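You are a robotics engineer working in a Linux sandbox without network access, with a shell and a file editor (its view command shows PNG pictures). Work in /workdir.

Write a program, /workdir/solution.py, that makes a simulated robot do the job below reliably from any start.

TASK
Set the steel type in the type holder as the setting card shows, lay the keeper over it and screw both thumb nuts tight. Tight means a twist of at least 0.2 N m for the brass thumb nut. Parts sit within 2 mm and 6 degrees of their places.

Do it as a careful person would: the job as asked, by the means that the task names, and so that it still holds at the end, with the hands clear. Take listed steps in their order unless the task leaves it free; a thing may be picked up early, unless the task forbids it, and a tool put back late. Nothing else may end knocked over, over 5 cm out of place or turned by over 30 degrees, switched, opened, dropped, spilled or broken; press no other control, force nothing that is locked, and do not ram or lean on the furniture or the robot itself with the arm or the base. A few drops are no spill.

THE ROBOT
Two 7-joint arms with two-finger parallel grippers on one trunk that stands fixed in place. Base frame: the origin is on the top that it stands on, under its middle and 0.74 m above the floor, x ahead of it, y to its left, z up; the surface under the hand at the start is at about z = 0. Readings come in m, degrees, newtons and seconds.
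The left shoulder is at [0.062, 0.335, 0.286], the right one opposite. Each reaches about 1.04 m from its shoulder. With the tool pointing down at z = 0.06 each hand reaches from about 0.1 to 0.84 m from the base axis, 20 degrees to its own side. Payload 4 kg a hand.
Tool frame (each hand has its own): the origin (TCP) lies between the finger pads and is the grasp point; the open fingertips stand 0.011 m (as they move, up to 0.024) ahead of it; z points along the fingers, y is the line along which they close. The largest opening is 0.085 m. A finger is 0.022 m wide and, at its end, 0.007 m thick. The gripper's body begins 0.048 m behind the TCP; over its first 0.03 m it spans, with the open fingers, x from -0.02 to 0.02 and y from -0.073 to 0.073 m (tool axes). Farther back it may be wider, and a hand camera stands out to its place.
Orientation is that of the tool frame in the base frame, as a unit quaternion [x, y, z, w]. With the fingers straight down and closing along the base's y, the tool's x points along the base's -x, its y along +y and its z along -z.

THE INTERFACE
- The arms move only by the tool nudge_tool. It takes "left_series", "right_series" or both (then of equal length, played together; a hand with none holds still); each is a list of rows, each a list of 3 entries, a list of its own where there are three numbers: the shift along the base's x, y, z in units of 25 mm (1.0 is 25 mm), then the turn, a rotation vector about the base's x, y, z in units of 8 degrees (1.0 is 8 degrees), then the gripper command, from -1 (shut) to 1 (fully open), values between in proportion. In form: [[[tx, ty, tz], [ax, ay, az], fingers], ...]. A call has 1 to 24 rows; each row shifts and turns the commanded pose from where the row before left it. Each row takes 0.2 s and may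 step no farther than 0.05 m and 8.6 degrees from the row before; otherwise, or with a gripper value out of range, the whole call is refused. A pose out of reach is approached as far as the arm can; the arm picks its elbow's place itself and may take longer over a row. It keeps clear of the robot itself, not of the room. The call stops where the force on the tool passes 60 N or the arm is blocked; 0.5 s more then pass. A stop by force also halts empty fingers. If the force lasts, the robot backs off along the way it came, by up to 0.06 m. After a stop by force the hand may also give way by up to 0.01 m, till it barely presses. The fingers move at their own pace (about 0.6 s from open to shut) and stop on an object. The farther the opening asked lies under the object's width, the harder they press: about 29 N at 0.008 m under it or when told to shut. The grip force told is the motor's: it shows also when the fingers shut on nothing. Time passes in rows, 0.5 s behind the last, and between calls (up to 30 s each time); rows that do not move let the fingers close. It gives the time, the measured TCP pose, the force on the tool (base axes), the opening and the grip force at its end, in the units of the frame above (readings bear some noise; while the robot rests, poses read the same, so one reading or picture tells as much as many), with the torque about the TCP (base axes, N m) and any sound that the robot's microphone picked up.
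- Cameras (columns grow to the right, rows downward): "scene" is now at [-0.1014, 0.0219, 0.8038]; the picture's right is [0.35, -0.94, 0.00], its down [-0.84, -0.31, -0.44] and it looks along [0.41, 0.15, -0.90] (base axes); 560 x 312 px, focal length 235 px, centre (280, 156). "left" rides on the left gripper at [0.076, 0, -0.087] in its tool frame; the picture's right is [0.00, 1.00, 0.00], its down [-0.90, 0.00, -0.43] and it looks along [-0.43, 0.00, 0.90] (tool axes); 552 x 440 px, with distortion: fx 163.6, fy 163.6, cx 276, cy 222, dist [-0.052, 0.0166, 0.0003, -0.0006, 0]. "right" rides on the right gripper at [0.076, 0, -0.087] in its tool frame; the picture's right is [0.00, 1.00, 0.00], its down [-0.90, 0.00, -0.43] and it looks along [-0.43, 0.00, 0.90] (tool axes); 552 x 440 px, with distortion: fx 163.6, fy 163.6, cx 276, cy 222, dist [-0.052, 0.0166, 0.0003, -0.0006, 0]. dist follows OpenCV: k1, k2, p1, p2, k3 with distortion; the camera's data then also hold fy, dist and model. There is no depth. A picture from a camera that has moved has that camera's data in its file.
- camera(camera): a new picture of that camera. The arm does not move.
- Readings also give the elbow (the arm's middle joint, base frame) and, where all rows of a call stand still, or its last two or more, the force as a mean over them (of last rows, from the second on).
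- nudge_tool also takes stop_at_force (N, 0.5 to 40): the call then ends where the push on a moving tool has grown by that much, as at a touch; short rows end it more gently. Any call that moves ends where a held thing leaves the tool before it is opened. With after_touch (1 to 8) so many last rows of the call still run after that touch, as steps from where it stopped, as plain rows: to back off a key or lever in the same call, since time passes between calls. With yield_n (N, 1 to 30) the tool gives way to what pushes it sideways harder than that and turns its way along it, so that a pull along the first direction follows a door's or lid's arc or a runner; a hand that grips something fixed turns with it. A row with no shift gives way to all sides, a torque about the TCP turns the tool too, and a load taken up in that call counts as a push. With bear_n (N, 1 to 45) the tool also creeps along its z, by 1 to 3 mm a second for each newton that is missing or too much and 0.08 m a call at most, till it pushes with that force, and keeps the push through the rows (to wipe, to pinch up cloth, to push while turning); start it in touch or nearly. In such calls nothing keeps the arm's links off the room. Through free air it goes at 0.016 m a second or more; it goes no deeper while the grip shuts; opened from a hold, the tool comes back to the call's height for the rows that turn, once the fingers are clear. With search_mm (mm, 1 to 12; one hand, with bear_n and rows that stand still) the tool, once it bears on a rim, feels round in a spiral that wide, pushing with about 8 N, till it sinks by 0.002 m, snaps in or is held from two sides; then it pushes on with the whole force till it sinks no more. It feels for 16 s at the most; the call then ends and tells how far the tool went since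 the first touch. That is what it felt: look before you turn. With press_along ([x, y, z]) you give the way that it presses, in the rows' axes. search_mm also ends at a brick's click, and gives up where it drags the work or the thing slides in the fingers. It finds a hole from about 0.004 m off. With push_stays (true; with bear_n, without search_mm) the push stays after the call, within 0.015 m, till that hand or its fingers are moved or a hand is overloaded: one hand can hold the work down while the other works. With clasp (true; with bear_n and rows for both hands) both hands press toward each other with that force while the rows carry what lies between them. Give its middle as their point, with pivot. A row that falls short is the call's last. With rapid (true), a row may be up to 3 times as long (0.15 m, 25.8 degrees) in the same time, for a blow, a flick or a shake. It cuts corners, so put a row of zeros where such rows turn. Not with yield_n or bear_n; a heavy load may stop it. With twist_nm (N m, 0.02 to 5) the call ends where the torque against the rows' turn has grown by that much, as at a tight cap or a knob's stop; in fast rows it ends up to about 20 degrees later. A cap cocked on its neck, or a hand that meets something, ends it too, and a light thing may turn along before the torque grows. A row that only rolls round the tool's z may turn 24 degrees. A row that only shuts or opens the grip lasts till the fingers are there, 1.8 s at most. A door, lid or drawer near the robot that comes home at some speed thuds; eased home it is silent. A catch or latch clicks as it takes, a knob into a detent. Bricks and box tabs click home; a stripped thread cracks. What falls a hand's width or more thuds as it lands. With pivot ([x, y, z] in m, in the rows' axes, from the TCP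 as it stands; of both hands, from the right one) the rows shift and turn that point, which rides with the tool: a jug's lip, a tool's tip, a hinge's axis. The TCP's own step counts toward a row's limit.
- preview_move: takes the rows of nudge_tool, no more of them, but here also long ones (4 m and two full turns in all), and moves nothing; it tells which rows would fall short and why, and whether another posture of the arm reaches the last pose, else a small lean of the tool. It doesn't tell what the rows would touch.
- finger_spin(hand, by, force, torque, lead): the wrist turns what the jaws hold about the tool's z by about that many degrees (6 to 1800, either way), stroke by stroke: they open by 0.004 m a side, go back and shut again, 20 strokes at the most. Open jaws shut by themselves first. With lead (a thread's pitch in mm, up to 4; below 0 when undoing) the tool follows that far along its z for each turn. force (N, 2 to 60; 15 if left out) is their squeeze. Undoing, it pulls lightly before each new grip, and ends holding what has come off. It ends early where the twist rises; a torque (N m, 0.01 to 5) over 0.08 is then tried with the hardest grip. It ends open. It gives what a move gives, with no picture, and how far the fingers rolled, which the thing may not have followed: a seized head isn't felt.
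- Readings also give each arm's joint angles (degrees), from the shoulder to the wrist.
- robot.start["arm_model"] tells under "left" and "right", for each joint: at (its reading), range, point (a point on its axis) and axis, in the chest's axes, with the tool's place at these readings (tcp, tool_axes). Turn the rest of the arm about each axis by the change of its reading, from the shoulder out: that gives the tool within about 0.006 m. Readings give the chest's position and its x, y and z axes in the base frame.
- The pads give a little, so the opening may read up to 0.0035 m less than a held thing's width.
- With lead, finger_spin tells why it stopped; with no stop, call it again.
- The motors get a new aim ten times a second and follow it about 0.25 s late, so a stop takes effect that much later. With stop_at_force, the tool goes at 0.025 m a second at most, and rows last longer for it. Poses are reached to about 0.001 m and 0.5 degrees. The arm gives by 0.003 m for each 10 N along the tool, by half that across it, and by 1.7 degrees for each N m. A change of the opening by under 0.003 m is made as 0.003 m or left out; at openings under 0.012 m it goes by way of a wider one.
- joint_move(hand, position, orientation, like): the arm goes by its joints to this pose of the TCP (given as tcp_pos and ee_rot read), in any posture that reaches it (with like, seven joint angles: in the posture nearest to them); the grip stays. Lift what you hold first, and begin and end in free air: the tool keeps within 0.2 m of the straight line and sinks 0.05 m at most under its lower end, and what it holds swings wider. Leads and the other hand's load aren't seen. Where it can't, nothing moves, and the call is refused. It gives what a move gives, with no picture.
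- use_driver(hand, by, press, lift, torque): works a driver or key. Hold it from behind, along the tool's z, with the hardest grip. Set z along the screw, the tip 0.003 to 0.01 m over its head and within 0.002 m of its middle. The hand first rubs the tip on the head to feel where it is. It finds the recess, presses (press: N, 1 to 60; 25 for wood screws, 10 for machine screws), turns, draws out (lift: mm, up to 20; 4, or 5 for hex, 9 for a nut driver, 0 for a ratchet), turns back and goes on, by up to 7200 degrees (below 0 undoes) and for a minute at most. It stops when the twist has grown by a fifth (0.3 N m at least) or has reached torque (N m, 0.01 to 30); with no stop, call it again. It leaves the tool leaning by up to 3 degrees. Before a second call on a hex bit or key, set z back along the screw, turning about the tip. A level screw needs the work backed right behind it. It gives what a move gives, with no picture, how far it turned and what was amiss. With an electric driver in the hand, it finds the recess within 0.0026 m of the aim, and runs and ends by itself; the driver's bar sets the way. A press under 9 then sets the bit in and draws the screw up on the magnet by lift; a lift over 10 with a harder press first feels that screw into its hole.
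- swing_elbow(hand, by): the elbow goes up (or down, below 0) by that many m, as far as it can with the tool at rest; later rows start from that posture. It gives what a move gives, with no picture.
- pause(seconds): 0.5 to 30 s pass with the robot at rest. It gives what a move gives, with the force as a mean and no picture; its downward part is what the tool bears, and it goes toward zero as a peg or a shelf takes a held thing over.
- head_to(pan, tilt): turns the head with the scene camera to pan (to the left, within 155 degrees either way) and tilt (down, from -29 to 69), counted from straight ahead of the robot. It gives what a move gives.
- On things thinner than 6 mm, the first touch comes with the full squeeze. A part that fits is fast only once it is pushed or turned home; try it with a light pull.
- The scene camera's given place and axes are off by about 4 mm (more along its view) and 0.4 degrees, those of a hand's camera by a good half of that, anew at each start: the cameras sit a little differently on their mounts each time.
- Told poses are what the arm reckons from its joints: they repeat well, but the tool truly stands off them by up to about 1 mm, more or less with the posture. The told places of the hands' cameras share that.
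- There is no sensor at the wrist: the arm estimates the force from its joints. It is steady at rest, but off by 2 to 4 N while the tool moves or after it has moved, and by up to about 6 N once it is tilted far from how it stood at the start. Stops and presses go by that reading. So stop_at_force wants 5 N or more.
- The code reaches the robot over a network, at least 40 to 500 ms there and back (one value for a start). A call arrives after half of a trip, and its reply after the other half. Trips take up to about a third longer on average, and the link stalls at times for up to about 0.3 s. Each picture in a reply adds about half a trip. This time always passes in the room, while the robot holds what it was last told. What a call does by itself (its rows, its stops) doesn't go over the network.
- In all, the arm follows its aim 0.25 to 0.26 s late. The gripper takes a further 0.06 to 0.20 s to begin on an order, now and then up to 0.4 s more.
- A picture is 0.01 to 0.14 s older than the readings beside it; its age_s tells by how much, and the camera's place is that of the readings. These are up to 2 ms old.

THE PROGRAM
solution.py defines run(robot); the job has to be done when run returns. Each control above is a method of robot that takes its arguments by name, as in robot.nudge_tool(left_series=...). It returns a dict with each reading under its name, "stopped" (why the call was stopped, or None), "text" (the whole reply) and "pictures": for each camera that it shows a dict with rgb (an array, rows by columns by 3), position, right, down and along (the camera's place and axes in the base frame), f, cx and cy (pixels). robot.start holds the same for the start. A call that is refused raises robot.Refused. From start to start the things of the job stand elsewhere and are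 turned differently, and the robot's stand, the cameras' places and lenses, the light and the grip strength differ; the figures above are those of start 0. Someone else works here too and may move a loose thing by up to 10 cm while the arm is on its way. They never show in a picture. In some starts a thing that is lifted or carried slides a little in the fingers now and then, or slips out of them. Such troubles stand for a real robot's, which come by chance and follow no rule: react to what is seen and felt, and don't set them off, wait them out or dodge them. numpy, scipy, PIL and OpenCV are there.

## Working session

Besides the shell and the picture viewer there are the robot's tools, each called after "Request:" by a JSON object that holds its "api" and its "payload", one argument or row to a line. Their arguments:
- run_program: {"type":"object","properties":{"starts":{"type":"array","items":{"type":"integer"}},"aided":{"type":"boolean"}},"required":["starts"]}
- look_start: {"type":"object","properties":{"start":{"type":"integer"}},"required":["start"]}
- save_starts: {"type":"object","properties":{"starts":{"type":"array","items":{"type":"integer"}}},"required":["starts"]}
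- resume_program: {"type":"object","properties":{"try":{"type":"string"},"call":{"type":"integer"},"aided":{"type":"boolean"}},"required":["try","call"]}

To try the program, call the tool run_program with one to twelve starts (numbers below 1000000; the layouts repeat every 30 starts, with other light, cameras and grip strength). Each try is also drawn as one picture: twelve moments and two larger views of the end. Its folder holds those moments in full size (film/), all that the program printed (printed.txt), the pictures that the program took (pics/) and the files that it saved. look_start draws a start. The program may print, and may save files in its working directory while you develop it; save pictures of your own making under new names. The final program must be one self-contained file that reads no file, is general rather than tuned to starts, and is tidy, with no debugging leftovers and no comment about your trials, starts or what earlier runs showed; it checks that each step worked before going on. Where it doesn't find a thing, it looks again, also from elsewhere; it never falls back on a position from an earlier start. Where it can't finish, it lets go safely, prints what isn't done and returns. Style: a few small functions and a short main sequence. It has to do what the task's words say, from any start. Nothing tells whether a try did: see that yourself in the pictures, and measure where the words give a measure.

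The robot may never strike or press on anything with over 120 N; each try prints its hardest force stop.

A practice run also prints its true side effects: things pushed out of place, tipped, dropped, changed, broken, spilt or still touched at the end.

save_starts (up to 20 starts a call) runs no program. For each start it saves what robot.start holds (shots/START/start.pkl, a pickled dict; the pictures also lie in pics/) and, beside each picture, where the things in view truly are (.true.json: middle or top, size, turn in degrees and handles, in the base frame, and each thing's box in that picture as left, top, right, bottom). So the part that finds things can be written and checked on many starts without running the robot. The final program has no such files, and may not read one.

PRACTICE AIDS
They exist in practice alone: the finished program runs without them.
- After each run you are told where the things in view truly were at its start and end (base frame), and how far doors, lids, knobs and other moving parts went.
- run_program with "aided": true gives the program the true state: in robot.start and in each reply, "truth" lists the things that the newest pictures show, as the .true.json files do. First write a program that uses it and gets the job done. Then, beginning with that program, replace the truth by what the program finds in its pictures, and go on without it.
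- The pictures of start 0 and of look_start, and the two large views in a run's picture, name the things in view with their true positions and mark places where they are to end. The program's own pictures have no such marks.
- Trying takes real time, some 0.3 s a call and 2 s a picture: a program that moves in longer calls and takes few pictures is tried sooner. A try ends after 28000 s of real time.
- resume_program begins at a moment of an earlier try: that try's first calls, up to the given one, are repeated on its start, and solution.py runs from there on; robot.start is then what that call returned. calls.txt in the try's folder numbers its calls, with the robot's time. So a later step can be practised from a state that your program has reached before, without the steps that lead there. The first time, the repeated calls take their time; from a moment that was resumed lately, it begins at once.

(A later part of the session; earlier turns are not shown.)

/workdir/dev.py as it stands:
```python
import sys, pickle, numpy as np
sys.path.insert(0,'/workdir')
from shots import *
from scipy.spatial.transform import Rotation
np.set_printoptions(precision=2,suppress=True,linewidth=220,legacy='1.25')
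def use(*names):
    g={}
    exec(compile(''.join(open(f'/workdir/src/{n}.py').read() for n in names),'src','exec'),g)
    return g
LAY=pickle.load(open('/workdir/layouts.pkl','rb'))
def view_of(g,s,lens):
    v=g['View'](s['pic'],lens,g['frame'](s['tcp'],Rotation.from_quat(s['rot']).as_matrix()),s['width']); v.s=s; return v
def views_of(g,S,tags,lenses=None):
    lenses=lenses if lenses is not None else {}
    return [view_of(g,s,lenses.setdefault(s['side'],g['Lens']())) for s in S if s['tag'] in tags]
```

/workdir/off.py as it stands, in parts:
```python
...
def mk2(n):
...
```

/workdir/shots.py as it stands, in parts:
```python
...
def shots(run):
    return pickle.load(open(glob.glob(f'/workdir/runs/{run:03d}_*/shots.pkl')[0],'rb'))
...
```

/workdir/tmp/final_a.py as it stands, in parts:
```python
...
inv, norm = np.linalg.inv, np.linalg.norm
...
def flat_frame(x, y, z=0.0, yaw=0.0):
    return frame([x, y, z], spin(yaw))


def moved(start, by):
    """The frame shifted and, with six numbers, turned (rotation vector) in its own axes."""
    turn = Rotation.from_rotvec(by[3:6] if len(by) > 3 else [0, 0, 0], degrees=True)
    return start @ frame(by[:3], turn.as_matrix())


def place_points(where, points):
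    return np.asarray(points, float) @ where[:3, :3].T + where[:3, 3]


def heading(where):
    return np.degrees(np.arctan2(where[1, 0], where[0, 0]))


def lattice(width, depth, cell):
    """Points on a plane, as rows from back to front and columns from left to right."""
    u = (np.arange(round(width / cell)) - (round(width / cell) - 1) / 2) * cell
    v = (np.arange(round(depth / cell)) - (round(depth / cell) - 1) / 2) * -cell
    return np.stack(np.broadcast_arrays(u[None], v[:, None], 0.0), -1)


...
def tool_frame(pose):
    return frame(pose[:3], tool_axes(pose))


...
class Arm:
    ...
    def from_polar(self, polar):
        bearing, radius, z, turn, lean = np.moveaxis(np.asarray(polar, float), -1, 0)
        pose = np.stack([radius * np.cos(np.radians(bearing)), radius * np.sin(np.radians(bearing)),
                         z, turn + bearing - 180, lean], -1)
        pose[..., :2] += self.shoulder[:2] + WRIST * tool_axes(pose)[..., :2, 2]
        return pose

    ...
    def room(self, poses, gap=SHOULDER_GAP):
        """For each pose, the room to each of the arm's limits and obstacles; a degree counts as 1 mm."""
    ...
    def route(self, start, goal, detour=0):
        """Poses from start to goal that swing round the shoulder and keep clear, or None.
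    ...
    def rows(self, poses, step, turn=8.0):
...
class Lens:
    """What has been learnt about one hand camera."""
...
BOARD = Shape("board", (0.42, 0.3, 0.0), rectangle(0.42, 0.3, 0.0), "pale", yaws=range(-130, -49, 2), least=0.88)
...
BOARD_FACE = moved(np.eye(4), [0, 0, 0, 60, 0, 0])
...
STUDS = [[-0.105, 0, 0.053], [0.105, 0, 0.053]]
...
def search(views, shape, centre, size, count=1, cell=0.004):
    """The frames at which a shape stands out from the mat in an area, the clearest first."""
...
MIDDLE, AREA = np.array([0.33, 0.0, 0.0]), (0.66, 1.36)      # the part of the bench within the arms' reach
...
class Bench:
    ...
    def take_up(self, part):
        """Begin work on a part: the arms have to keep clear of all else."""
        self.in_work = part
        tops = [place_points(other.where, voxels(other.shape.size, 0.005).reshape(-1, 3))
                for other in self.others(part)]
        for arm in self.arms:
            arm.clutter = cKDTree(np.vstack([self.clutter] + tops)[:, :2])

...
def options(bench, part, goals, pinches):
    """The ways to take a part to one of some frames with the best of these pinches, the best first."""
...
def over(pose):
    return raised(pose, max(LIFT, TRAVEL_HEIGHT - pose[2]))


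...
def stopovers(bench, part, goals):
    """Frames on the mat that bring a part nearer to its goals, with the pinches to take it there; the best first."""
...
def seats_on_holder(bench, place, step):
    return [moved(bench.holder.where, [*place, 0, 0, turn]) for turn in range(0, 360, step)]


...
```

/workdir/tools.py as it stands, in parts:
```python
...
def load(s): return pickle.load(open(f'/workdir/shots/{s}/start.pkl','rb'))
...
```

```bash
cd /workdir && ls runs/053_start324 && cat src/devlog.py && cat off.py && cat tmp/b2.py && sed -n 640,670p runs/053_start324/calls.txt | cut -c1-260
```

```text
calls.txt
film
film.png
log.txt
pics
printed.txt
shots.pkl
solution.py


# ======================= development only =======================
import pickle, time, traceback, sys
np.set_printoptions(precision=2, suppress=True, linewidth=220)
T0 = time.time(); LOG = []; SHOTS = []; DEV = dict(truth=[], bench=None, clock=0)
def say(*a): LOG.append(f"[{DEV['clock']:.0f}s {time.time()-T0:.0f}] " + ' '.join(str(x) for x in a))
def mm(v): return np.round(np.asarray(v) * 1000, 1).tolist()
class Proxy:
    def __init__(self, robot): self._r = robot; self.n = 0
    def __getattr__(self, name):
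        f = getattr(self._r, name)
        if name in ('start', 'Refused'): return f
        def call(**k):
            r = f(**k); self.n += 1
            DEV['clock'] = r.get('clock', DEV['clock'])
            if name == 'camera': DEV['truth'] = r.get('truth') or []
            if r.get('stopped'): say('    #', self.n, name, 'STOP', r['stopped'][:110])
            if name == 'finger_spin': say('    #', self.n, 'spin', mm(r[k['hand'] + '_tcp_pos']), r[k['hand'] + '_width'], [l for l in r['text'].split('\n') if 'rolled' in l or 'twist' in l or 'turn' in l][:3])
            if name == 'preview_move' and 'fall short' in r['text']: say('    preview:', r['text'][:300].replace('\n', ' | '))
            if name == 'nudge_tool': DEV['last'] = r
            if r.get('sound') or r.get('sounds'): say('    #', self.n, 'SOUND', r.get('sound') or r.get('sounds'))
            return r
        return call
KEY = {'holder': 'type holder', 'keeper': 'keeper', 'nut': 'thumb nut', 'type': ' type', 'type block': 'block'}
def true_of(shape, where):
    c = place_points(where, shape.size * UP / 2)
    T = [t for t in DEV['truth'] if (t['name'].endswith(' type') if shape is TYPE else KEY[shape.name] in t['name'] and 'leaflet' not in t['name'])]
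    if not T: return None
    t = min(T, key=lambda t: norm(np.array(t['centre']) - c))
    return t if norm(np.array(t['centre']) - c) < .035 else None
def err(shape, where):
    t = true_of(shape, where)
    if t is None: return 'n/a'
    d = place_points(where, shape.size * UP / 2) - t['centre']
    return f"{t['name']} err {mm(d[:2] if shape is HOLDER else d)} yaw {wrap(heading(where) - t.get('yaw', 0)):.1f} tilt {t.get('tilt')}"
def tilt(where): return round(float(np.degrees(np.arccos(np.clip(where[2, 2], -1, 1)))), 1)
def hook(name, after=None, before=None, owner=None):
    old = getattr(owner, name) if owner else globals()[name]
    def new(*a, **k):
        if before: before(*a, **k)
        r = old(*a, **k)
        if after: after(r, *a, **k)
        return r
    setattr(owner, name, new) if owner else globals().__setitem__(name, new)
def _look(v, arm):
    v.index = len(SHOTS)
    SHOTS.append(dict(tag=sys._getframe(2).f_code.co_name + '/' + sys._getframe(3).f_code.co_name, side=arm.side, pic=v.data, tcp=arm.read('tcp_pos'), rot=arm.read('ee_rot'), width=v.opening, q=arm.read('joint angles'), truth=DEV['truth'], pose=arm.pose, mount=arm.lens.mount.copy(), mat=arm.lens.mat, call=arm.robot.n))
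hook('look', _look, owner=Arm)
hook('__init__', lambda r, b, robot: DEV.update(bench=b), owner=Bench)
hook('take_stock', lambda r, b, v: say('stock', r, r and [(t.shape.name, mm(t.place[:2]), round(heading(t.where))) for t in b.things], r and ('card', mm(b.card[:2, 3]), round(heading(b.card)))))
hook('calibrate', lambda r, b, arm: say('calibrated', arm.side, arm.lens.mount * [1e3, 1e3, 1e3, 1, 1, 1, 100], err(HOLDER, b.holder.where), 'shot', len(SHOTS)))
hook('find_again', lambda r, b, t, v, *a: say('find_again', t.shape.name, r, err(t.shape, t.where), 'shot', v[0].index))
hook('read_glyphs', lambda r, v, b: say('read_glyphs', r is not None, 'shot', v.index))
def _assign(r, cost):
    L = -cost; rest = np.delete(L, r[1], axis=1)
    say('likeness', L[r], 'best spare', rest.max(1) if rest.size else None)
hook('linear_sum_assignment', _assign)
hook('approach', lambda r, b, ways: say('== call', b.robot.n, b.in_work.shape.name, r and (r.arm.side, 'pick', r.pick, 'place', r.place, 'goal', mm(r.goal[:3, 3]), 'cost', round(r.cost), 'of', len(ways), 'q', np.round(r.arm.read('joint angles')).astype(int).tolist())))
hook('confirm', lambda r, v, part: say('  confirm', None if r is None else (mm(r[:3, 3] - part.place), err(part.shape, r)), 'shot', v.index))
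hook('grasp', lambda r, part, way: say('  picked w', way.arm.width))
def _pre_aim(b, arm, base, seat): DEV['held'] = arm.held
def _aim(_, b, arm, base, seat):
    held, r, part = DEV['held'], arm.held, arm.part
    say('  aim shot', len(SHOTS) - 1, 'change', mm(r[:3, 3] - held[:3, 3]), Rotation.from_matrix(r[:3, :3] @ held[:3, :3].T).as_rotvec(degrees=True), '| held', err(part.shape, arm.tool @ r), '| base', err(base.shape, base.where), 'z', mm(base.place[2]))
hook('take_aim', _aim, _pre_aim)
hook('keeper_is_seated', lambda r, b: say('  seated', r, mm(place_points(inv(b.holder.where), b.keeper.place)), tilt(b.keeper.where), err(KEEPER, b.keeper.where), err(HOLDER, b.holder.where)))
hook('tighten', lambda r, arm: say('  tighten', r, mm(arm.pose[2])))
hook('wring', lambda r, arm, grip, roll: say('  wrung'))
hook('look_closely', lambda r, b, part, place: say('  closely at', mm(place), r, 'shot', len(SHOTS)))
hook('refine', lambda r, S, m: say('  refined', mm(r[:3, 3]), 'up', r[2, :3], 'border', S.bordered(r[None], 0), 'filled', S.filled(r[None], 0), 'views', len(S.views)), owner=Space)
hook('finds', lambda r, S, n: say('  finds', [(round(float(s), 2), mm(m[:3, 3])) for s, m in r[:3]]), owner=Space)
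hook('put_down', lambda r, arm, spots: say('  put down', arm.pose))
hook('feel_round', lambda r, arm: say('  SEARCHED to', mm(arm.load_height)), owner=Arm)
hook('look_for', lambda r, b, part: say('LOOKED FOR', part.shape.name, mm(part.place), 'tilt', tilt(part.where), err(part.shape, part.where)))
def _before_feel(arm, z, *a, **k):
    if not DEV.get('aided') or not DEV.get('probe', False): return
    part, held = arm.part, arm.held; arm.look(); t = true_of(part.shape, arm.tool @ held); h = [x for x in DEV['truth'] if x['name'] == 'type holder']
    if t and h:
        H = flat_frame(*h[0]['centre'][:2], 0, h[0]['yaw']); c = place_points(inv(H), t['centre'])
        c[0] -= {TYPE: (np.round(c[0] / .016 - .5) + .5) * .016, KEEPER: 0, NUT: .105 * np.sign(c[0])}[part.shape]
        e = arm.tool @ held; axis = H[:3, :3].T @ e[:3, 2] * part.shape.size[2] / 2
        cam = H[:3, :3].T @ arm.tool[:3, 0]
        say('  HOVER', part.shape.name, 'centre', mm(c), 'foot', mm(c - axis), 'tilt', t['tilt'], 'est', tilt(e), 'yaw', round(wrap(t['yaw'] - h[0]['yaw']), 1), 'cam', np.round(cam[:2], 1).tolist(), 'zerr', mm(place_points(e, part.shape.size * UP / 2)[2] - t['centre'][2]))
hook('feel_down', lambda r, arm, z, *a, **k: say('  felt to', mm(arm.load_height), 'F', arm.read('ft_force')), _before_feel, owner=Arm)
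_fg = find_glyph
def find_glyph(view, glyph, where, reach):
    r = _fg(view, glyph, where, reach); who = sys._getframe(1).f_code.co_name
    if who not in ('<listcomp>', '<genexpr>', 'read_block'): say('     glyph', who, round(r[0], 2), mm((inv(where) @ r[1])[:2, 3]), err(TYPE, r[1]) if 'check' in who else '')
    return r
hook('find_foot', lambda r, v, where: say('     foot', round(r[0], 2), mm(place_points(inv(where), r[2]) - r[1])))
_al = align
def align(views, channel, outline, where, spread, *a, **k):
    r = _al(views, channel, outline, where, spread, *a, **k)
    say('     align', sys._getframe(3 if sys._getframe(1).f_code.co_name == '<dictcomp>' else 1).f_code.co_name, round(r[1], 2), mm((inv(where) @ r[0])[:3, 3]), Rotation.from_matrix((inv(where) @ r[0])[:3, :3]).as_rotvec(degrees=True))
    return r
def _played(r, arm, rows, **k):
    if not r and not arm.reply['stopped']:
        say('    SHORT', arm.side, sys._getframe(3).f_code.co_name, sys._getframe(4).f_code.co_name, 'rows', len(rows), 'pose', arm.pose, 'q', arm.read('joint angles'), 'elbow', arm.read('elbow'), [l for l in arm.reply['text'].split('\n') if not l.startswith(('left_', 'right_', 'chest', 'head', 'clock'))])
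hook('play', _played, owner=Arm)
_ti = Trouble.__init__
Trouble.__init__ = lambda self, *a: (say('TROUBLE', *a, 'call', DEV['bench'].robot.n), _ti(self, *a))[1]
_run = run
def run(robot):
    DEV['aided'] = bool(robot.start.get('truth'))
    try: _run(Proxy(robot))
    except Exception:
        say(traceback.format_exc()); print(traceback.format_exc()[-600:])
    finally:
        say('end'); pickle.dump(SHOTS, open('shots.pkl', 'wb')); open('log.txt', 'w').write('\n'.join(LOG) + '\n')
from dev import *
g=use('motion','camera','things','glyphs','bench','handling','rescue','job'); globals().update(g)
import time
class R:
    def __init__(s,n): s.start=load(n)
def mk(n):
    L=LAY[n]; b=Bench(R(n))
    b.holder=Thing(HOLDER,flat_frame(*L['holder'],0,-90)); b.keeper=Thing(KEEPER,flat_frame(*L['keeper'][:2],.018,L['keeper'][2]))
    b.blocks=[Thing(BLOCK,flat_frame(*L[k][:2],0,L[k][2])) for k in 'AB']; b.nuts=[Thing(NUT,flat_frame(*x[:2],0,-180)) for x in L['nuts']]
    cards=[flat_frame(c[1],c[2],0,c[3])@frame([0,-.0965,0]) for c in L['cards']]
    face=lattice(.42,.3,.01).reshape(-1,3)+[0,.15,0]
    for a in b.arms:
        if cards: a.boards=cKDTree(np.vstack([place_points(c@BOARD_FACE,face) for c in cards]))
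    T=[Thing(TYPE,moved(k.where,s)) for k in b.blocks for s in SLOTS]
    b.line=[T[i] for i in (6,3,11,12,0,5,7,9,13,2)]; b.spare=[t for t in T if t not in b.line]
    return b,b.line
def mk2(n):
    b,line=mk(n)
    under = moved(b.keeper.where, -KEEPER_ON_REST * UP)
    b.rest = [Thing(REST_PLATE, under)] + [Thing(REST_BAR, moved(under, [x, 0, 0])) for x in (-0.07, 0.07)]
    pts=[place_points(t.where, voxels(t.shape.size,.005).reshape(-1,3)) for t in b.things+b.rest]
    edge=lattice(*AREA,.005).reshape(-1,3)+MIDDLE
    b.clutter=np.vstack(pts+[edge[(edge[:,0]>.6)|(edge[:,0]<.12)]])
    return b,line
from off import *
import sys
import pickle, glob
for run in sys.argv[1:]:
  for d in sorted(glob.glob(run)):
    S = pickle.load(open(d + '/shots.pkl', 'rb'))
    lens = dict(left=Lens(), right=Lens())
    V = [view_of(g, s, lens[s['side']]) for s in S if s['tag'].startswith('survey')]
    truth = {t['name']: t for s in S[:40] for t in s['truth'] if 'leaflet' in t['name'] and 'holder' in t['name'] or t['name'] == 'setting card'}
    found = search(V, BOARD, MIDDLE, (0.75, 1.8), 2)
    out = []
    for n, t in truth.items():
        c = [place_points(w, [0, .0965, 0])[:2] - t['centre'][:2] for w in found]
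        i = int(np.argmin([norm(x) for x in c])); out.append((n[:7], (c[i] * 1000).round().tolist(), round(heading(found[i]) - t['yaw'])))
    print(d[5:], len(V), len(found), out, '<<<<' if len(found) < 2 or max(norm(o[1]) for o in out) > 20 else '')
640 945.7 s pause
641 945.9 s camera
642 947.1 s nudge_tool
643 947.4 s preview_move
644 953.0 s nudge_tool
645 958.5 s nudge_tool
646 961.5 s nudge_tool
647 962.9 s swing_elbow
648 963.1 s preview_move
649 967.5 s nudge_tool
650 968.7 s pause
651 968.9 s camera
652 969.3 s preview_move
653 973.2 s nudge_tool
654 974.4 s pause
655 974.6 s camera
656 1005.7 s nudge_tool
657 1005.9 s preview_move
658 1008.8 s nudge_tool
659 1009.8 s swing_elbow
660 1010.2 s preview_move
661 1015.9 s nudge_tool
662 1020.4 s nudge_tool
663 1022.1 s pause
664 1022.3 s preview_move
665 1025.3 s nudge_tool
666 1025.6 s preview_move
667 1027.4 s nudge_tool
668 1029.1 s pause
669 1029.4 s preview_move
670 1031.4 s nudge_tool
```

```bash
cd /workdir && grep -nE "TROUBLE|SHORT|LOOKED|== call" runs/053_start324/log.txt | head -70 | cut -c1-250; cat src/routelog.py; cat src/drops.py
```

```text
22:[136s 96] == call 72 type ('right', 'pick', array([  0.16,   0.39,   0.06, 150.41, -16.  ]), 'place', array([   0.2 ,    0.2 ,    0.06, -179.86,  -16.  ]), 'goal', [194.0, 201.4, 8.0], 'cost', 44, 'of', 16, 'q', [71, 67, -19, 30, 2, 79, -107])
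40:[178s 132] == call 106 type ('right', 'pick', array([   0.26,   -0.14,    0.05, -101.92,    0.  ]), 'place', array([  0.19,   0.19,   0.05, -89.81,  -0.  ]), 'goal', [194.1, 185.5, 8.0], 'cost', 7, 'of', 48, 'q', [7, 23, -47, 132, 30, 36, 1])
55:[230s 188]     SHORT right new insert rows 2 pose [  0.19   0.19   0.06 -89.89   0.49] q [ 53.1  51.  -37.6  89.3  37.4  50.6 -14. ] elbow [ 0.26 -0.07  0.55] []
57:[234s 191]     SHORT right let_go set_line rows 1 pose [  0.19   0.18   0.05 -90.16   1.13] q [ 53.4  51.5 -37.5  89.2  37.1  51.1 -13.9] elbow [ 0.26 -0.07  0.55] []
59:[242s 196] == call 144 type ('right', 'pick', array([   0.2 ,   -0.14,    0.05, -101.92,   -4.  ]), 'place', array([  0.19,   0.17,   0.05, -89.89,  -4.  ]), 'goal', [194.0, 169.4, 8.1], 'cost', 14, 'of', 39, 'q', [20, 20, -45, 136, 26, 36, -8])
73:[282s 231] == call 180 type ('right', 'pick', array([   0.25,    0.42,    0.05, -119.59,   16.  ]), 'place', array([  0.2 ,   0.13,   0.05, -90.48,  16.  ]), 'goal', [196.1, 134.8, 7.9], 'cost', 23, 'of', 12, 'q', [71, 68, -29, 32, 34, 68, -28])
87:[318s 260] == call 212 type ('right', 'pick', array([   0.22,    0.37,    0.05, -119.59,    4.  ]), 'place', array([  0.2 ,   0.05,   0.05, -90.47,   4.  ]), 'goal', [195.3, 55.0, 8.1], 'cost', 6, 'of', 22, 'q', [72, 69, -30, 29, 29, 82, -25])
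104:[411s 327] == call 276 type ('left', 'pick', array([ 0.19, -0.17,  0.05, 78.08, -4.  ]), 'place', array([ 0.2 ,  0.15,  0.05, 89.52, -4.  ]), 'goal', [195.9, 151.0, 8.2], 'cost', 16, 'of', 35, 'q', [60, 46, -30, 83, 25, 62, 6])
122:[453s 362] == call 311 type ('left', 'pick', array([  0.18,   0.41,   0.06, 150.41, -32.  ]), 'place', array([  0.21,   0.12,   0.06, 179.18, -32.  ]), 'goal', [196.5, 118.5, 8.3], 'cost', 53, 'of', 7, 'q', [-2, 21, -2, 138, 20, 51, 12])
136:[492s 392] == call 345 type ('left', 'pick', array([  0.21,   0.47,   0.06, 150.41, -28.  ]), 'place', array([  0.21,   0.1 ,   0.06, 179.24, -28.  ]), 'goal', [196.6, 101.3, 8.4], 'cost', 52, 'of', 7, 'q', [-13, 21, 1, 134, 24, 49, 24])
154:[539s 435] == call 380 type ('left', 'pick', array([ 0.25, -0.2 ,  0.05, 78.08,  0.  ]), 'place', array([ 0.2 ,  0.09,  0.05, 89.29, -0.  ]), 'goal', [196.5, 85.2, 8.3], 'cost', 7, 'of', 61, 'q', [55, 48, -29, 77, 25, 61, 14])
169:[579s 468] == call 416 type ('left', 'pick', array([ 0.18, -0.2 ,  0.05, 78.08,  0.  ]), 'place', array([ 0.2 ,  0.07,  0.05, 89.28, -0.  ]), 'goal', [195.9, 71.5, 8.2], 'cost', 5, 'of', 50, 'q', [61, 47, -29, 80, 24, 60, 7])
200:[645s 521] == call 463 keeper ('right', 'pick', array([  0.31,   0.14,   0.04, -86.4 ,   0.  ]), 'place', array([  0.2 ,   0.13,   0.05, -90.68,  -0.  ]), 'goal', [197.4, 126.9, 36.6], 'cost', 0, 'of', 18, 'q', [39, 50, -44, 83, 36, 62, 4])
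219:[693s 562] == call 504 nut ('right', 'pick', array([   0.32,   -0.05,    0.03, -126.  ,    0.  ]), 'place', array([  0.2 ,   0.23,   0.08, -16.3 ,  -0.  ]), 'goal', [196.3, 232.7, 52.9], 'cost', 0, 'of', 258, 'q', [20, 32, -38, 114, 28, 43, -20])
226:[706s 571] TROUBLE a part slipped out of the fingers call 516
238:[831s 685] LOOKED FOR nut [276.9, -32.8, 16.7] tilt 180.0 brass thumb nut err [-1.1, 0.2, 0.7] yaw 16.7 tilt 180
239:[831s 693] == call 592 nut None
240:[831s 693] == call 592 nut None
241:[886s 759] == call 601 nut ('left', 'pick', array([   0.28,   -0.03,    0.03, -155.27,  -32.  ]), 'place', array([ 0.2 , -0.49,  0.02, 45.  , 58.  ]), 'goal', [195.7, -494.3, 13.5], 'cost', 73, 'of', 20, 'q', [32, 40, -9, 99, -27, 59, -46])
252:[974s 829] LOOKED FOR nut [186.1, -514.3, 16.0] tilt 180.0 brass thumb nut err [0.1, -1.3, 3.0] yaw -152.6 tilt 152
253:[974s 838] == call 655 nut None
254:[974s 838] == call 655 nut None
256:[1020s 895] TROUBLE the left arm does not get through call 662
258:[1025s 899] TROUBLE the left arm does not get through call 665
260:[1027s 901] TROUBLE the left arm does not get through call 667
262:[1031s 905] TROUBLE the left arm does not get through call 670
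264:[1033s 906] TROUBLE the left arm does not get through call 672
266:[1037s 910] TROUBLE the left arm does not get through call 675
268:[1039s 912] TROUBLE the left arm does not get through call 677
270:[1043s 916] TROUBLE the left arm does not get through call 680
272:[1045s 918] TROUBLE the left arm does not get through call 682
274:[1049s 922] TROUBLE the left arm does not get through call 685
276:[1051s 923] TROUBLE the left arm does not get through call 687
278:[1055s 927] TROUBLE the left arm does not get through call 690
280:[1057s 929] TROUBLE the left arm does not get through call 692
282:[1060s 932] TROUBLE the left arm does not get through call 695
284:[1062s 934] TROUBLE the left arm does not get through call 697
286:[1066s 937] TROUBLE the left arm does not get through call 700
288:[1068s 938] TROUBLE the left arm does not get through call 702
290:[1071s 942] TROUBLE the left arm does not get through call 705
292:[1073s 944] TROUBLE the left arm does not get through call 707
294:[1077s 947] TROUBLE the left arm does not get through call 710
296:[1079s 949] TROUBLE the left arm does not get through call 712
298:[1082s 952] TROUBLE the left arm does not get through call 715
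300:[1084s 954] TROUBLE the left arm does not get through call 717
302:[1088s 957] TROUBLE the left arm does not get through call 720
304:[1090s 958] TROUBLE the left arm does not get through call 722
306:[1094s 962] TROUBLE the left arm does not get through call 725
308:[1096s 964] TROUBLE the left arm does not get through call 727
310:[1099s 968] TROUBLE the left arm does not get through call 730
312:[1101s 970] TROUBLE the left arm does not get through call 732
314:[1105s 973] TROUBLE the left arm does not get through call 735
316:[1106s 975] TROUBLE the left arm does not get through call 737
318:[1110s 978] TROUBLE the left arm does not get through call 740
320:[1112s 979] TROUBLE the left arm does not get through call 742
322:[1116s 983] TROUBLE the left arm does not get through call 745
324:[1118s 984] TROUBLE the left arm does not get through call 747
326:[1121s 987] TROUBLE the left arm does not get through call 750
328:[1123s 989] TROUBLE the left arm does not get through call 752
def _going(arm, poses, *a, **k):
    DEV['route'] = (arm.side, arm.pose, np.atleast_2d(poses), arm.room(poses), arm.boards.data)
hook('go', before=_going, owner=Arm)
def _hit(r, arm, rows, **k):
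    if 'passed its limit' in (arm.reply['stopped'] or ''):
        pickle.dump(DEV['route'], open('route.pkl', 'wb')); raise SystemError('hit')
hook('play', _hit, owner=Arm)


# induced mishaps (development only)
MIS = dict(drop=None, rng=None, left={TYPE: 2, KEEPER: 1, NUT: 2}, p={TYPE: .2, KEEPER: .8, NUT: .6}, moves=2)
_play0 = Arm.play
def _play1(self, rows, **options):
    if self.part and not options and MIS['drop'] is not None:
        if MIS['drop'] < len(rows):
            cut, MIS['drop'] = MIS['drop'], None
            grip = 2 * (self.width + .012) / .085 - 1
            _play0(self, rows[:cut] + [[a, b, grip] for a, b, _ in rows[cut:cut + 2]] + [[[0, 0, 0], [0, 0, 0], grip]] * 2)
            self.set_opening(0.0); MIS['left'][self.part.shape] -= 1
            say('INDUCED DROP', self.part.shape.name, mm((self.tool @ self.held)[:3, 3]))
            raise Trouble("a part slipped out of the fingers")
        MIS['drop'] -= len(rows)
    return _play0(self, rows, **options)
Arm.play = _play1
def _arm_drop(r, part, way):
    rng = MIS['rng']
    MIS['drop'] = int(rng.integers(2, 34)) if MIS['left'][part.shape] > 0 and rng.random() < MIS['p'][part.shape] else None
hook('grasp', _arm_drop)
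def _no_drop(*a, **k): MIS['drop'] = None
hook('feel_down', None, _no_drop, owner=Arm)
hook('clear_hand', None, _no_drop)
_fetch0 = fetch
def fetch(bench, part, goals, base):
    rng = MIS['rng']
    if MIS['moves'] and rng.random() < (.08 if part.shape is TYPE else .25) and part.upright:
        MIS['moves'] -= 1
        movable = [part] if part.shape is not TYPE else [b for b in bench.blocks if b.bears(part)]
        thing = bench.holder if not movable or (part.shape is TYPE and rng.random() < .4) else movable[0]
        for _ in range(300):
            a, d = rng.uniform(0, 6.3), rng.uniform(.03, .1)
            where = frame([d * np.cos(a), d * np.sin(a), 0]) @ moved(thing.where, [0, 0, 0, 0, 0, rng.uniform(-15, 15)])
            pts = place_points(where, thing.shape.outline[:, :3] * [1, 1, .5])
            rivals = [o for o in [bench.holder, bench.keeper] + bench.blocks + bench.nuts if o is not thing]
            if min(o.distance(np.c_[pts[:, :2], np.full(len(pts), o.middle[2])]).min() for o in rivals) > .01 and .13 < pts[:, 0].min() and pts[:, 0].max() < .42:
                bench.shift(thing, where); say('INDUCED MOVE', thing.shape.name, round(d, 3))
                if thing is bench.holder: goals = [pocket(bench, bench.line.index(part))]
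                break
    return _fetch0(bench, part, goals, base)
_run1 = run
def run(robot):
    MIS['rng'] = np.random.default_rng(int(abs(robot.start['left_tcp_pos'][1]) * 1e4) + SEED)
    _run1(robot)
SEED = 0
```

```bash
cd /workdir && cat > tmp/c1.py <<'EOF'
from off import *
b,line=mk2(24)
print(LAY[24]['cards'])
nut=b.nuts[0]
nut.where=moved(flat_frame(.1861,-.5143,0.016,0),[0,0,0,180,0,0])
b.take_up(nut)
goals=seats_on_holder(b,STUDS[0],20)
for k,(spots,pinches) in enumerate(stopovers(b,nut,goals)):
    ways=options(b,nut,spots,pinches)
    print(k,len(spots),len(ways))
    for way in ways[:25]:
        arm=way.arm
        home=arm.from_polar([75.0*arm.sign,.42,.31,0,0]); arm.aim=tool_frame(home)
        arm.reply=dict(arm.reply); arm.reply[arm.side+'_joint angles']=[-75,15,0,88,0,77,0]
        there=arm.route(arm.pose,over(way.pick))
        if there is None: print('  ',arm.side,way.pick.round(2),'no route'); continue
        dense=np.vstack([np.linspace(p,q,8) for p,q in zip(there,there[1:])])
        i=arm.room(dense)[:,8].argmin()
        print('  ',arm.side,way.pick.round(2),len(there),'board room',arm.room(there)[:,8].min().round(3),arm.room(dense)[:,8].min().round(3),dense[i].round(2), 'xmax',there[:,0].max().round(2))
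EOF
./py tmp/c1.py 2>&1 | head -70
```

```text
[('setting card', 0.494, 0.256, -100.0)]
0 40 0
1 120 0
2 780 11
   left [ 0.19 -0.5   0.02 54.   48.  ] 50 board room 0.004 0.002 [   0.5     0.04    0.29 -161.36   14.04] xmax 0.53
   left [ 0.19 -0.5   0.02 54.   48.  ] 50 board room 0.004 0.002 [   0.5     0.04    0.29 -161.36   14.04] xmax 0.53
   left [ 0.19 -0.5   0.02 54.   48.  ] 50 board room 0.004 0.002 [   0.5     0.04    0.29 -161.36   14.04] xmax 0.53
   left [ 0.19 -0.5   0.02 54.   48.  ] 50 board room 0.004 0.002 [   0.5     0.04    0.29 -161.36   14.04] xmax 0.53
   left [ 0.19 -0.5   0.02 54.   48.  ] 50 board room 0.004 0.002 [   0.5     0.04    0.29 -161.36   14.04] xmax 0.53
   left [   0.19   -0.5     0.02 -108.    -40.  ] 52 board room 0.036 0.035 [   0.37    0.27    0.21 -186.91  -20.65] xmax 0.39
   right [  0.19  -0.52   0.02  90.   -40.  ] 8 board room inf inf [   0.16   -0.71    0.28 -256.88   -5.  ] xmax 0.19
   right [   0.2    -0.51    0.02 -180.    -40.  ] 12 board room inf inf [   0.19   -0.71    0.29 -248.75   -3.33] xmax 0.22
   right [  0.19  -0.52   0.02 126.   -40.  ] 8 board room inf inf [   0.18   -0.71    0.28 -252.38   -5.  ] xmax 0.2
   left [   0.19   -0.5     0.02 -108.    -40.  ] 52 board room 0.036 0.035 [   0.37    0.27    0.21 -186.91  -20.65] xmax 0.39
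   left [   0.19   -0.5     0.02 -108.    -40.  ] 52 board room 0.036 0.035 [   0.37    0.27    0.21 -186.91  -20.65] xmax 0.39
3 120 457
   right [  0.19  -0.52   0.03  72.   -13.64] 7 board room inf inf [   0.17   -0.7     0.28 -259.71   -1.95] xmax 0.19
   right [  0.19  -0.52   0.03  72.   -13.64] 7 board room inf inf [   0.17   -0.7     0.28 -259.71   -1.95] xmax 0.19
   right [  0.19  -0.52   0.03  72.   -13.64] 7 board room inf inf [   0.17   -0.7     0.28 -259.71   -1.95] xmax 0.19
   right [  0.19  -0.52   0.03  72.   -13.64] 7 board room inf inf [   0.17   -0.7     0.28 -259.71   -1.95] xmax 0.19
   right [  0.19  -0.52   0.03  72.   -13.64] 7 board room inf inf [   0.17   -0.7     0.28 -259.71   -1.95] xmax 0.19
   right [  0.19  -0.52   0.03  72.   -13.64] 7 board room inf inf [   0.17   -0.7     0.28 -259.71   -1.95] xmax 0.19
   right [  0.19  -0.52   0.03  72.   -13.64] 7 board room inf inf [   0.17   -0.7     0.28 -259.71   -1.95] xmax 0.19
   right [  0.19  -0.52   0.03  72.   -13.64] 7 board room inf inf [   0.17   -0.7     0.28 -259.71   -1.95] xmax 0.19
   right [  0.19  -0.52   0.03  72.   -13.64] 7 board room inf inf [   0.17   -0.7     0.28 -259.71   -1.95] xmax 0.19
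   right [  0.19  -0.52   0.03  72.   -13.64] 7 board room inf inf [   0.17   -0.7     0.28 -259.71   -1.95] xmax 0.19
   right [  0.19  -0.52   0.03  72.   -13.64] 7 board room inf inf [   0.17   -0.7     0.28 -259.71   -1.95] xmax 0.19
   right [  0.19  -0.52   0.03  72.   -13.64] 7 board room inf inf [   0.17   -0.7     0.28 -259.71   -1.95] xmax 0.19
   right [  0.19  -0.52   0.03  72.   -13.64] 7 board room inf inf [   0.17   -0.7     0.28 -259.71   -1.95] xmax 0.19
   right [  0.19  -0.52   0.03  72.   -13.64] 7 board room inf inf [   0.17   -0.7     0.28 -259.71   -1.95] xmax 0.19
   right [  0.19  -0.52   0.03  72.   -13.64] 7 board room inf inf [   0.17   -0.7     0.28 -259.71   -1.95] xmax 0.19
   right [  0.19  -0.52   0.03  72.   -13.64] 7 board room inf inf [   0.17   -0.7     0.28 -259.71   -1.95] xmax 0.19
   right [  0.19  -0.52   0.03  72.   -13.64] 7 board room inf inf [   0.17   -0.7     0.28 -259.71   -1.95] xmax 0.19
   right [  0.19  -0.52   0.02 126.   -17.47] 7 board room inf inf [   0.18   -0.7     0.28 -252.     -2.5 ] xmax 0.2
   right [  0.19  -0.52   0.02 126.   -17.47] 7 board room inf inf [   0.18   -0.7     0.28 -252.     -2.5 ] xmax 0.2
   right [  0.19  -0.52   0.02 126.   -17.47] 7 board room inf inf [   0.18   -0.7     0.28 -252.     -2.5 ] xmax 0.2
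   right [  0.19  -0.52   0.02 126.   -17.47] 7 board room inf inf [   0.18   -0.7     0.28 -252.     -2.5 ] xmax 0.2
   right [  0.19  -0.52   0.02 126.   -17.47] 7 board room inf inf [   0.18   -0.7     0.28 -252.     -2.5 ] xmax 0.2
   right [  0.19  -0.52   0.02 126.   -17.47] 7 board room inf inf [   0.18   -0.7     0.28 -252.     -2.5 ] xmax 0.2
   right [  0.19  -0.52   0.02 126.   -17.47] 7 board room inf inf [   0.18   -0.7     0.28 -252.     -2.5 ] xmax 0.2
   right [  0.19  -0.52   0.02 126.   -17.47] 7 board room inf inf [   0.18   -0.7     0.28 -252.     -2.5 ] xmax 0.2
```

```bash
cd /workdir && sed -n 1,12p runs/053_start324/log.txt | cut -c1-600; sed -n 250,262p runs/053_start324/log.txt | cut -c1-400; cat > tmp/c2.py <<'EOF'
from off import *
import pickle
S=pickle.load(open('runs/053_start324/shots.pkl','rb'))
lens = dict(left=Lens(), right=Lens())
V = [view_of(g, s, lens[s['side']]) for s in S if s['tag'].startswith('survey')]
found = search(V, BOARD, MIDDLE, (0.75, 1.8), 2)
print([(w[:2,3].round(3),heading(w)) for w in found])
seen={}
for s in S:
    for t in s['truth']:
        if not t['name'].endswith(' type'): seen.setdefault(t['name'],t)
for t in seen.values(): print({k:v for k,v in t.items() if k!='box'})
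b,line=mk2(24)
face=lattice(.42,.3,.01).reshape(-1,3)+[0,.15,0]
for a in b.arms: a.boards=cKDTree(np.vstack([place_points(c@BOARD_FACE,face) for c in found]))
nut=b.nuts[0]
nut.where=moved(flat_frame(.1861,-.5143,0.016,0),[0,0,0,180,0,0])
b.take_up(nut)
goals=seats_on_holder(b,STUDS[0],20)
for k,(spots,pinches) in enumerate(stopovers(b,nut,goals)):
    ways=options(b,nut,spots,pinches)
    print(k,len(spots),len(ways))
    if k>2: break
    done=set()
    for way in ways[:25]:
        arm=way.arm
        if tuple(way.pick) in done: continue
        done.add(tuple(way.pick))
        home=arm.from_polar([75.0*arm.sign,.42,.31,0,0]); arm.aim=tool_frame(home)
        arm.reply=dict(arm.reply); arm.reply[arm.side+'_joint angles']=[-75,15,0,88,0,77,0]
        there=arm.route(arm.pose,over(way.pick))
        if there is None: print('  ',arm.side,way.pick.round(2),'no route'); continue
        dense=np.vstack([np.linspace(p,q,8) for p,q in zip(there,there[1:])])
        i=arm.room(dense)[:,8].argmin()
        print('  ',arm.side,way.pick.round(2),round(way.cost),len(there),'board room',arm.room(there)[:,8].min().round(3),arm.room(dense)[:,8].min().round(3),dense[i].round(2), 'xmax',there[:,0].max().round(2))
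        if arm.side=='left' and way.pick[4]>0: print(np.c_[there,arm.room(there)[:,8]].round(3))
EOF
./py tmp/c2.py 2>&1 | head -120
```

```text
[69s 44] stock True [('holder', [194.0, 130.0], -90), ('keeper', [306.0, 142.0], -87), ('type block', [226.0, -158.0], -102), ('type block', [210.0, 414.0], -120), ('nut', [322.0, -54.0], 0), ('nut', [310.0, 302.0], 0)] ('card', [396.0, 274.0], -100)
[104s 72]      align calibrate 0.99 [0.6, 0.2, 0.0] [0.   0.   0.14]
[104s 72]      align calibrate 0.99 [0.0, 0.0, 0.0] [0. 0. 0.]
[104s 72] calibrated right [-1.09  0.16 -2.59  0.11 -0.01  0.1  -0.19] type holder err [-0.8, -0.6] yaw 0.1 tilt 0 shot 8
[109s 76]      align <genexpr> 0.91 [-2.7, -1.2, 0.8] [-1.34  0.38  0.3 ]
[109s 76]      align <genexpr> 0.43 [2.8, -0.9, 1.2] [-1.55  0.3   0.33]
[109s 76]      align <genexpr> 0.46 [-0.1, -0.6, 2.0] [-1.    0.34  0.31]
[109s 76]      align <genexpr> 0.44 [2.2, -0.5, 2.2] [-0.84  0.32  0.31]
[109s 76]      align <genexpr> 0.46 [-1.3, -0.4, 2.5] [-0.56  0.36  0.3 ]
[109s 76]      align <genexpr> 0.55 [0.2, -1.0, 0.7] [-1.43 -0.2   0.48]
[109s 76]      align <genexpr> 0.55 [-4.2, -1.0, 0.5] [-1.64 -0.    0.41]
[109s 76]      align <genexpr> 1.0 [1.3, -1.0, 0.5] [-1.3   0.39  0.29]
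[974s 829]   refined [186.1, -514.3, 7.8] up [ 0.  0. -1.] border [0.78] filled [0.92] views 5
[974s 829]   closely at [190.0, -500.0, 13.5] True shot 88
[974s 829] LOOKED FOR nut [186.1, -514.3, 16.0] tilt 180.0 brass thumb nut err [0.1, -1.3, 3.0] yaw -152.6 tilt 152
[974s 838] == call 655 nut None
[974s 838] == call 655 nut None
[1020s 895]     # 662 nudge_tool STOP stopped in row 19 (left hand): the force on the tool passed its limit at 70 N (the readings are from after the
[1020s 895] TROUBLE the left arm does not get through call 662
[1025s 899]     # 665 nudge_tool STOP stopped in row 12 (left hand): the force on the tool passed its limit at 70 N (the readings are from after the
[1025s 899] TROUBLE the left arm does not get through call 665
[1027s 901]     # 667 nudge_tool STOP stopped in row 6 (left hand): the force on the tool passed its limit at 76 N (the readings are from after the 
[1027s 901] TROUBLE the left arm does not get through call 667
[1031s 905]     # 670 nudge_tool STOP stopped in row 7 (left hand): the force on the tool passed its limit at 76 N (the readings are from after the 
[1031s 905] TROUBLE the left arm does not get through call 670
[(array([ 0.4 , -0.24]), -88.0), (array([0.4 , 0.27]), -100.0)]
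{'name': 'type keeper', 'centre': [0.305, 0.146, 0.02], 'size': [0.24, 0.034, 0.005], 'yaw': -86.0, 'tilt': 0, 'foot_top_z': [0.018, 0.023]}
{'name': 'brass thumb nut', 'centre': [0.309, 0.302, 0.008], 'size': [0.027, 0.027, 0.016], 'yaw': -96.0, 'tilt': 0, 'foot_top_z': [0.0, 0.016]}
{'name': 'outer plate', 'centre': [0.162, -0.807, 0.02], 'size': [0.075, 0.025, 0.004], 'yaw': -90.0, 'tilt': 0, 'foot_top_z': [0.018, 0.022]}
{'name': 'setting card', 'centre': [0.494, 0.256, 0.133], 'size': [0.42, 0.193, 0.265], 'yaw': -100.0, 'tilt': 0, 'foot_top_z': [0.0, 0.265]}
{'name': 'push-on clip', 'centre': [0.217, -0.807, 0.019], 'size': [0.069, 0.019, 0.002], 'yaw': -90.0, 'tilt': 0, 'foot_top_z': [0.018, 0.02]}
{'name': 'type holder leaflet', 'centre': [0.493, -0.231, 0.133], 'size': [0.42, 0.193, 0.265], 'yaw': -87.0, 'tilt': 0, 'foot_top_z': [0.0, 0.265]}
{'name': 'type holder', 'centre': [0.195, 0.13, 0.027], 'size': [0.245, 0.056, 0.053], 'yaw': -90.0, 'tilt': 0, 'foot_top_z': [0.0, 0.053]}
{'name': 'keeper rest', 'centre': [0.305, 0.146, 0.009], 'size': [0.2, 0.044, 0.018], 'yaw': -86.0, 'tilt': 0, 'foot_top_z': [0.0, 0.018]}
{'name': 'type block', 'centre': [0.224, -0.16, 0.008], 'size': [0.135, 0.1, 0.015], 'yaw': -102.0, 'tilt': 0, 'foot_top_z': [0.0, 0.015]}
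{'name': 'plate board', 'centre': [0.245, -0.86, 0.011], 'size': [0.2, 0.2, 0.022], 'yaw': -90.0, 'tilt': 0, 'foot_top_z': [0.0, 0.022]}
{'name': 'inner plate', 'centre': [0.162, -0.913, 0.02], 'size': [0.075, 0.025, 0.004], 'yaw': -90.0, 'tilt': 0, 'foot_top_z': [0.018, 0.022]}
{'name': 'nylon roller', 'centre': [0.275, -1.015, 0.008], 'size': [0.023, 0.023, 0.016], 'yaw': -90.0, 'tilt': 0, 'foot_top_z': [0.0, 0.016]}
0 6 0
1 120 0
2 20 0
3 120 66
```

```bash
cd /workdir && cat > tmp/c3.py <<'EOF'
from off import *
b,line=mk2(24)
found=[flat_frame(.396,-.236,0,-88),flat_frame(.396,.274,0,-100)]
face=lattice(.42,.3,.01).reshape(-1,3)+[0,.15,0]
for a in b.arms: a.boards=cKDTree(np.vstack([place_points(c@BOARD_FACE,face) for c in found]))
nut=b.nuts[0]
nut.where=moved(flat_frame(.1861,-.5143,0.016,0),[0,0,0,180,0,0])
b.take_up(nut)
arm=b.arms[0]
for pick in ([.19,-.5,.02,54,48],[.19,-.5,.02,45,56],[.19,-.5,.02,-108,-40],[.19,-.5,.02,72,48],[.19,-.5,.02,-126,-48]):
  for detour in (0,):
    home=arm.from_polar([75.0*arm.sign,.42,.31,0,0]); arm.aim=tool_frame(home)
    arm.reply=dict(arm.reply); arm.reply[arm.side+'_joint angles']=[-75,15,0,88,0,77,0]
    there=arm.route(arm.pose,over(np.array(pick)),detour)
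    if there is None: print(pick,'no route'); continue
    dense=np.vstack([np.linspace(p,q,8) for p,q in zip(there,there[1:])])
    d=norm(dense[:,:3]-[.379,-.375,.233],axis=1)
    print(pick,len(there),len(arm.rows(there,.045)),'nearest',d.min().round(3),dense[d.argmin()].round(2),'room',arm.room(there)[:,8].min().round(3),arm.room(dense)[:,8].min().round(3))
    if d.min()<.08: print(np.c_[there,arm.room(there)[:,8]].round(3)[20:])
EOF
./py tmp/c3.py 2>&1 | head -120; grep -n "^66[0-3]" runs/053_start324/calls.txt; head -30 runs/053_start324/printed.txt | cut -c1-300
```

```text
[0.19, -0.5, 0.02, 54, 48] 50 54 nearest 0.084 [   0.32   -0.35    0.17 -242.79   30.89] room 0.003 0.001
[0.19, -0.5, 0.02, 45, 56] 49 49 nearest 0.202 [   0.18   -0.35    0.23 -325.69   34.16] room inf inf
[0.19, -0.5, 0.02, -108, -40] 52 52 nearest 0.237 [   0.17   -0.39    0.12 -132.36  -38.86] room 0.033 0.033
[0.19, -0.5, 0.02, 72, 48] 39 54 nearest 0.026 [   0.38   -0.36    0.21 -272.13   34.65] room 0.041 0.041
[[   0.46    0.28    0.49 -205.72    2.87     inf]
 [   0.46    0.25    0.5  -210.52    3.       inf]
 [   0.45    0.22    0.51 -215.32    3.14     inf]
 [   0.44    0.2     0.51 -220.12    3.27     inf]
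 [   0.47    0.16    0.49 -224.81    4.74     inf]
 [   0.49    0.12    0.47 -229.5     6.21     inf]
 [   0.51    0.08    0.45 -234.19    7.68     inf]
 [   0.53    0.04    0.43 -238.87    9.15     inf]
 [   0.54   -0.      0.4  -243.56   10.62    0.12]
 [   0.53   -0.06    0.37 -248.01   14.35    0.09]
 [   0.52   -0.12    0.34 -252.45   18.09    0.06]
 [   0.5    -0.18    0.32 -256.89   21.83    0.04]
 [   0.47   -0.23    0.29 -261.34   25.57    0.05]
 [   0.44   -0.28    0.26 -265.78   29.31    0.05]
 [   0.4    -0.34    0.23 -270.23   33.05    0.07]
 [   0.35   -0.38    0.2  -274.67   36.78    0.09]
 [   0.3    -0.43    0.17 -279.11   40.52     inf]
 [   0.25   -0.47    0.14 -283.56   44.26     inf]
 [   0.19   -0.5     0.11 -288.     48.       inf]]
[0.19, -0.5, 0.02, -126, -48] 47 47 nearest 0.228 [   0.18   -0.38    0.12 -144.41  -46.71] room 0.043 0.043
660:660 1010.2 s preview_move
661:661 1015.9 s nudge_tool
662:662 1020.4 s nudge_tool
663:663 1022.1 s pause
Stopped: the left arm does not get through. Not done: screwing the thumb nuts tight.
```

```bash
cd /workdir && cat > solution.py <<'EOF'
def run(robot):
    s = robot.start
    print({k: v for k, v in s.items() if k.startswith('left_')})
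    print(s['text'][:600])
    robot.camera(camera='scene')
EOF
```

```text
(no output)
```

Request:
{"api": "resume_program", "payload": {
  "try": "053_start324",
  "call": 661,
  "aided": true
}}

```text
start 324: the program ran to its end; ended at 1016 s after 1 calls; force stops 0; side effects: none; picture: runs/056_start324/film.png
truly, at the start (base frame, m): figure seven type middle [0.206, 0.473, 0.025], turned -120.0 degrees; dash type middle [0.174, 0.417, 0.025], turned -120.0 degrees; letter k type middle [0.158, 0.389, 0.025], turned -120.0 degrees; figure two type middle [0.25, 0.429, 0.025], turned -120.0 degrees; letter p type middle [0.218, 0.374, 0.025], turned -120.0 degrees; figure three type middle [0.198, -0.138, 0.025], turned -102.0 degrees; figure five type middle [0.191, -0.169, 0.025], turned -102.0 degrees; letter l type middle [0.184, -0.201, 0.025], turned -102.0 degrees; figure seven type middle [0.26, -0.135, 0.025], turned -102.0 degrees; figure four type middle [0.246, -0.198, 0.025], turned -102.0 degrees; type keeper middle [0.305, 0.146, 0.02], turned -86.0 degrees; brass thumb nut middle [0.309, 0.302, 0.008], turned -96.0 degrees; brass thumb nut middle [0.322, -0.051, 0.008], turned -62.0 degrees; keeper rest middle [0.305, 0.146, 0.009], turned -86.0 degrees; setting card middle [0.494, 0.256, 0.133], turned -100.0 degrees; letter r type middle [0.204, -0.107, 0.025], turned -102.0 degrees
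truly, at the end (base frame, m): figure seven type middle [0.197, 0.104, 0.027], turned -90.0 degrees; dash type middle [0.197, 0.12, 0.027], turned -90.0 degrees; figure two type middle [0.197, 0.136, 0.027], turned -90.0 degrees; letter p type middle [0.196, 0.057, 0.027], turned -91.0 degrees; type keeper middle [0.197, 0.128, 0.039], turned -90.0 degrees; brass thumb nut middle [0.309, 0.302, 0.008], turned -96.0 degrees; brass thumb nut middle [0.186, -0.513, 0.005], turned 68.0 degrees; setting card middle [0.494, 0.256, 0.133], turned -100.0 degrees; outer plate middle [0.162, -0.807, 0.02], turned -90.0 degrees; push-on clip middle [0.217, -0.807, 0.019], turned -90.0 degrees; outer plate middle [0.272, -0.807, 0.02], turned -90.0 degrees; plate board middle [0.245, -0.86, 0.011], turned -90.0 degrees; push-on clip middle [0.327, -0.807, 0.019], turned -90.0 degrees; inner plate middle [0.162, -0.913, 0.02], turned -90.0 degrees; inner plate middle [0.217, -0.913, 0.02], turned -90.0 degrees; inner plate middle [0.272, -0.913, 0.02], turned -90.0 degrees
{'left_tcp_pos': [0.5366, 0.1466, 0.3322], 'left_ee_rot': [0.87, -0.488, 0.056, 0.031], 'left_ft_force': [-0.2, -0.2, 0.2], 'left_ft_torque': [0.19, -0.01, 0.12], 'left_width': 0.0437, 'left_finger_force': 0.1, 'left_joint angles': [15.6, 23.5, -4.0, 72.5, -3.0, 78.3, 39.9], 'left_elbow': [0.223, 0.2902, 0.6721]}
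clock: 1015.9
left_tcp_pos: [0.5366, 0.1466, 0.3322]
left_ee_rot: [0.87, -0.488, 0.056, 0.031]
left_ft_force: [-0.2, -0.2, 0.2]
left_ft_torque: [0.19, -0.01, 0.12]
left_width: 0.0437
left_finger_force: 0.1
left_joint angles: [15.6, 23.5, -4.0, 72.5, -3.0, 78.3, 39.9]
left_elbow: [0.223, 0.2902, 0.6721]
right_tcp_pos: [0.1667, -0.7355, 0.3135]
right_ee_rot: [0.794, -0.607, 0.001, -0.005]
right_ft_force: [0.6, 0.0, 1.1]
right_ft_torque: [-0.08, 0.25, 0.15]
right_width: 0.0108
right_finger_force: 0.1
right_joint angles: [-97.0, 18.2, -29.3, 86.0, 8.4, 78.4, -7.6]
right_elbow: [0.0381, -0.4569, 0.
```

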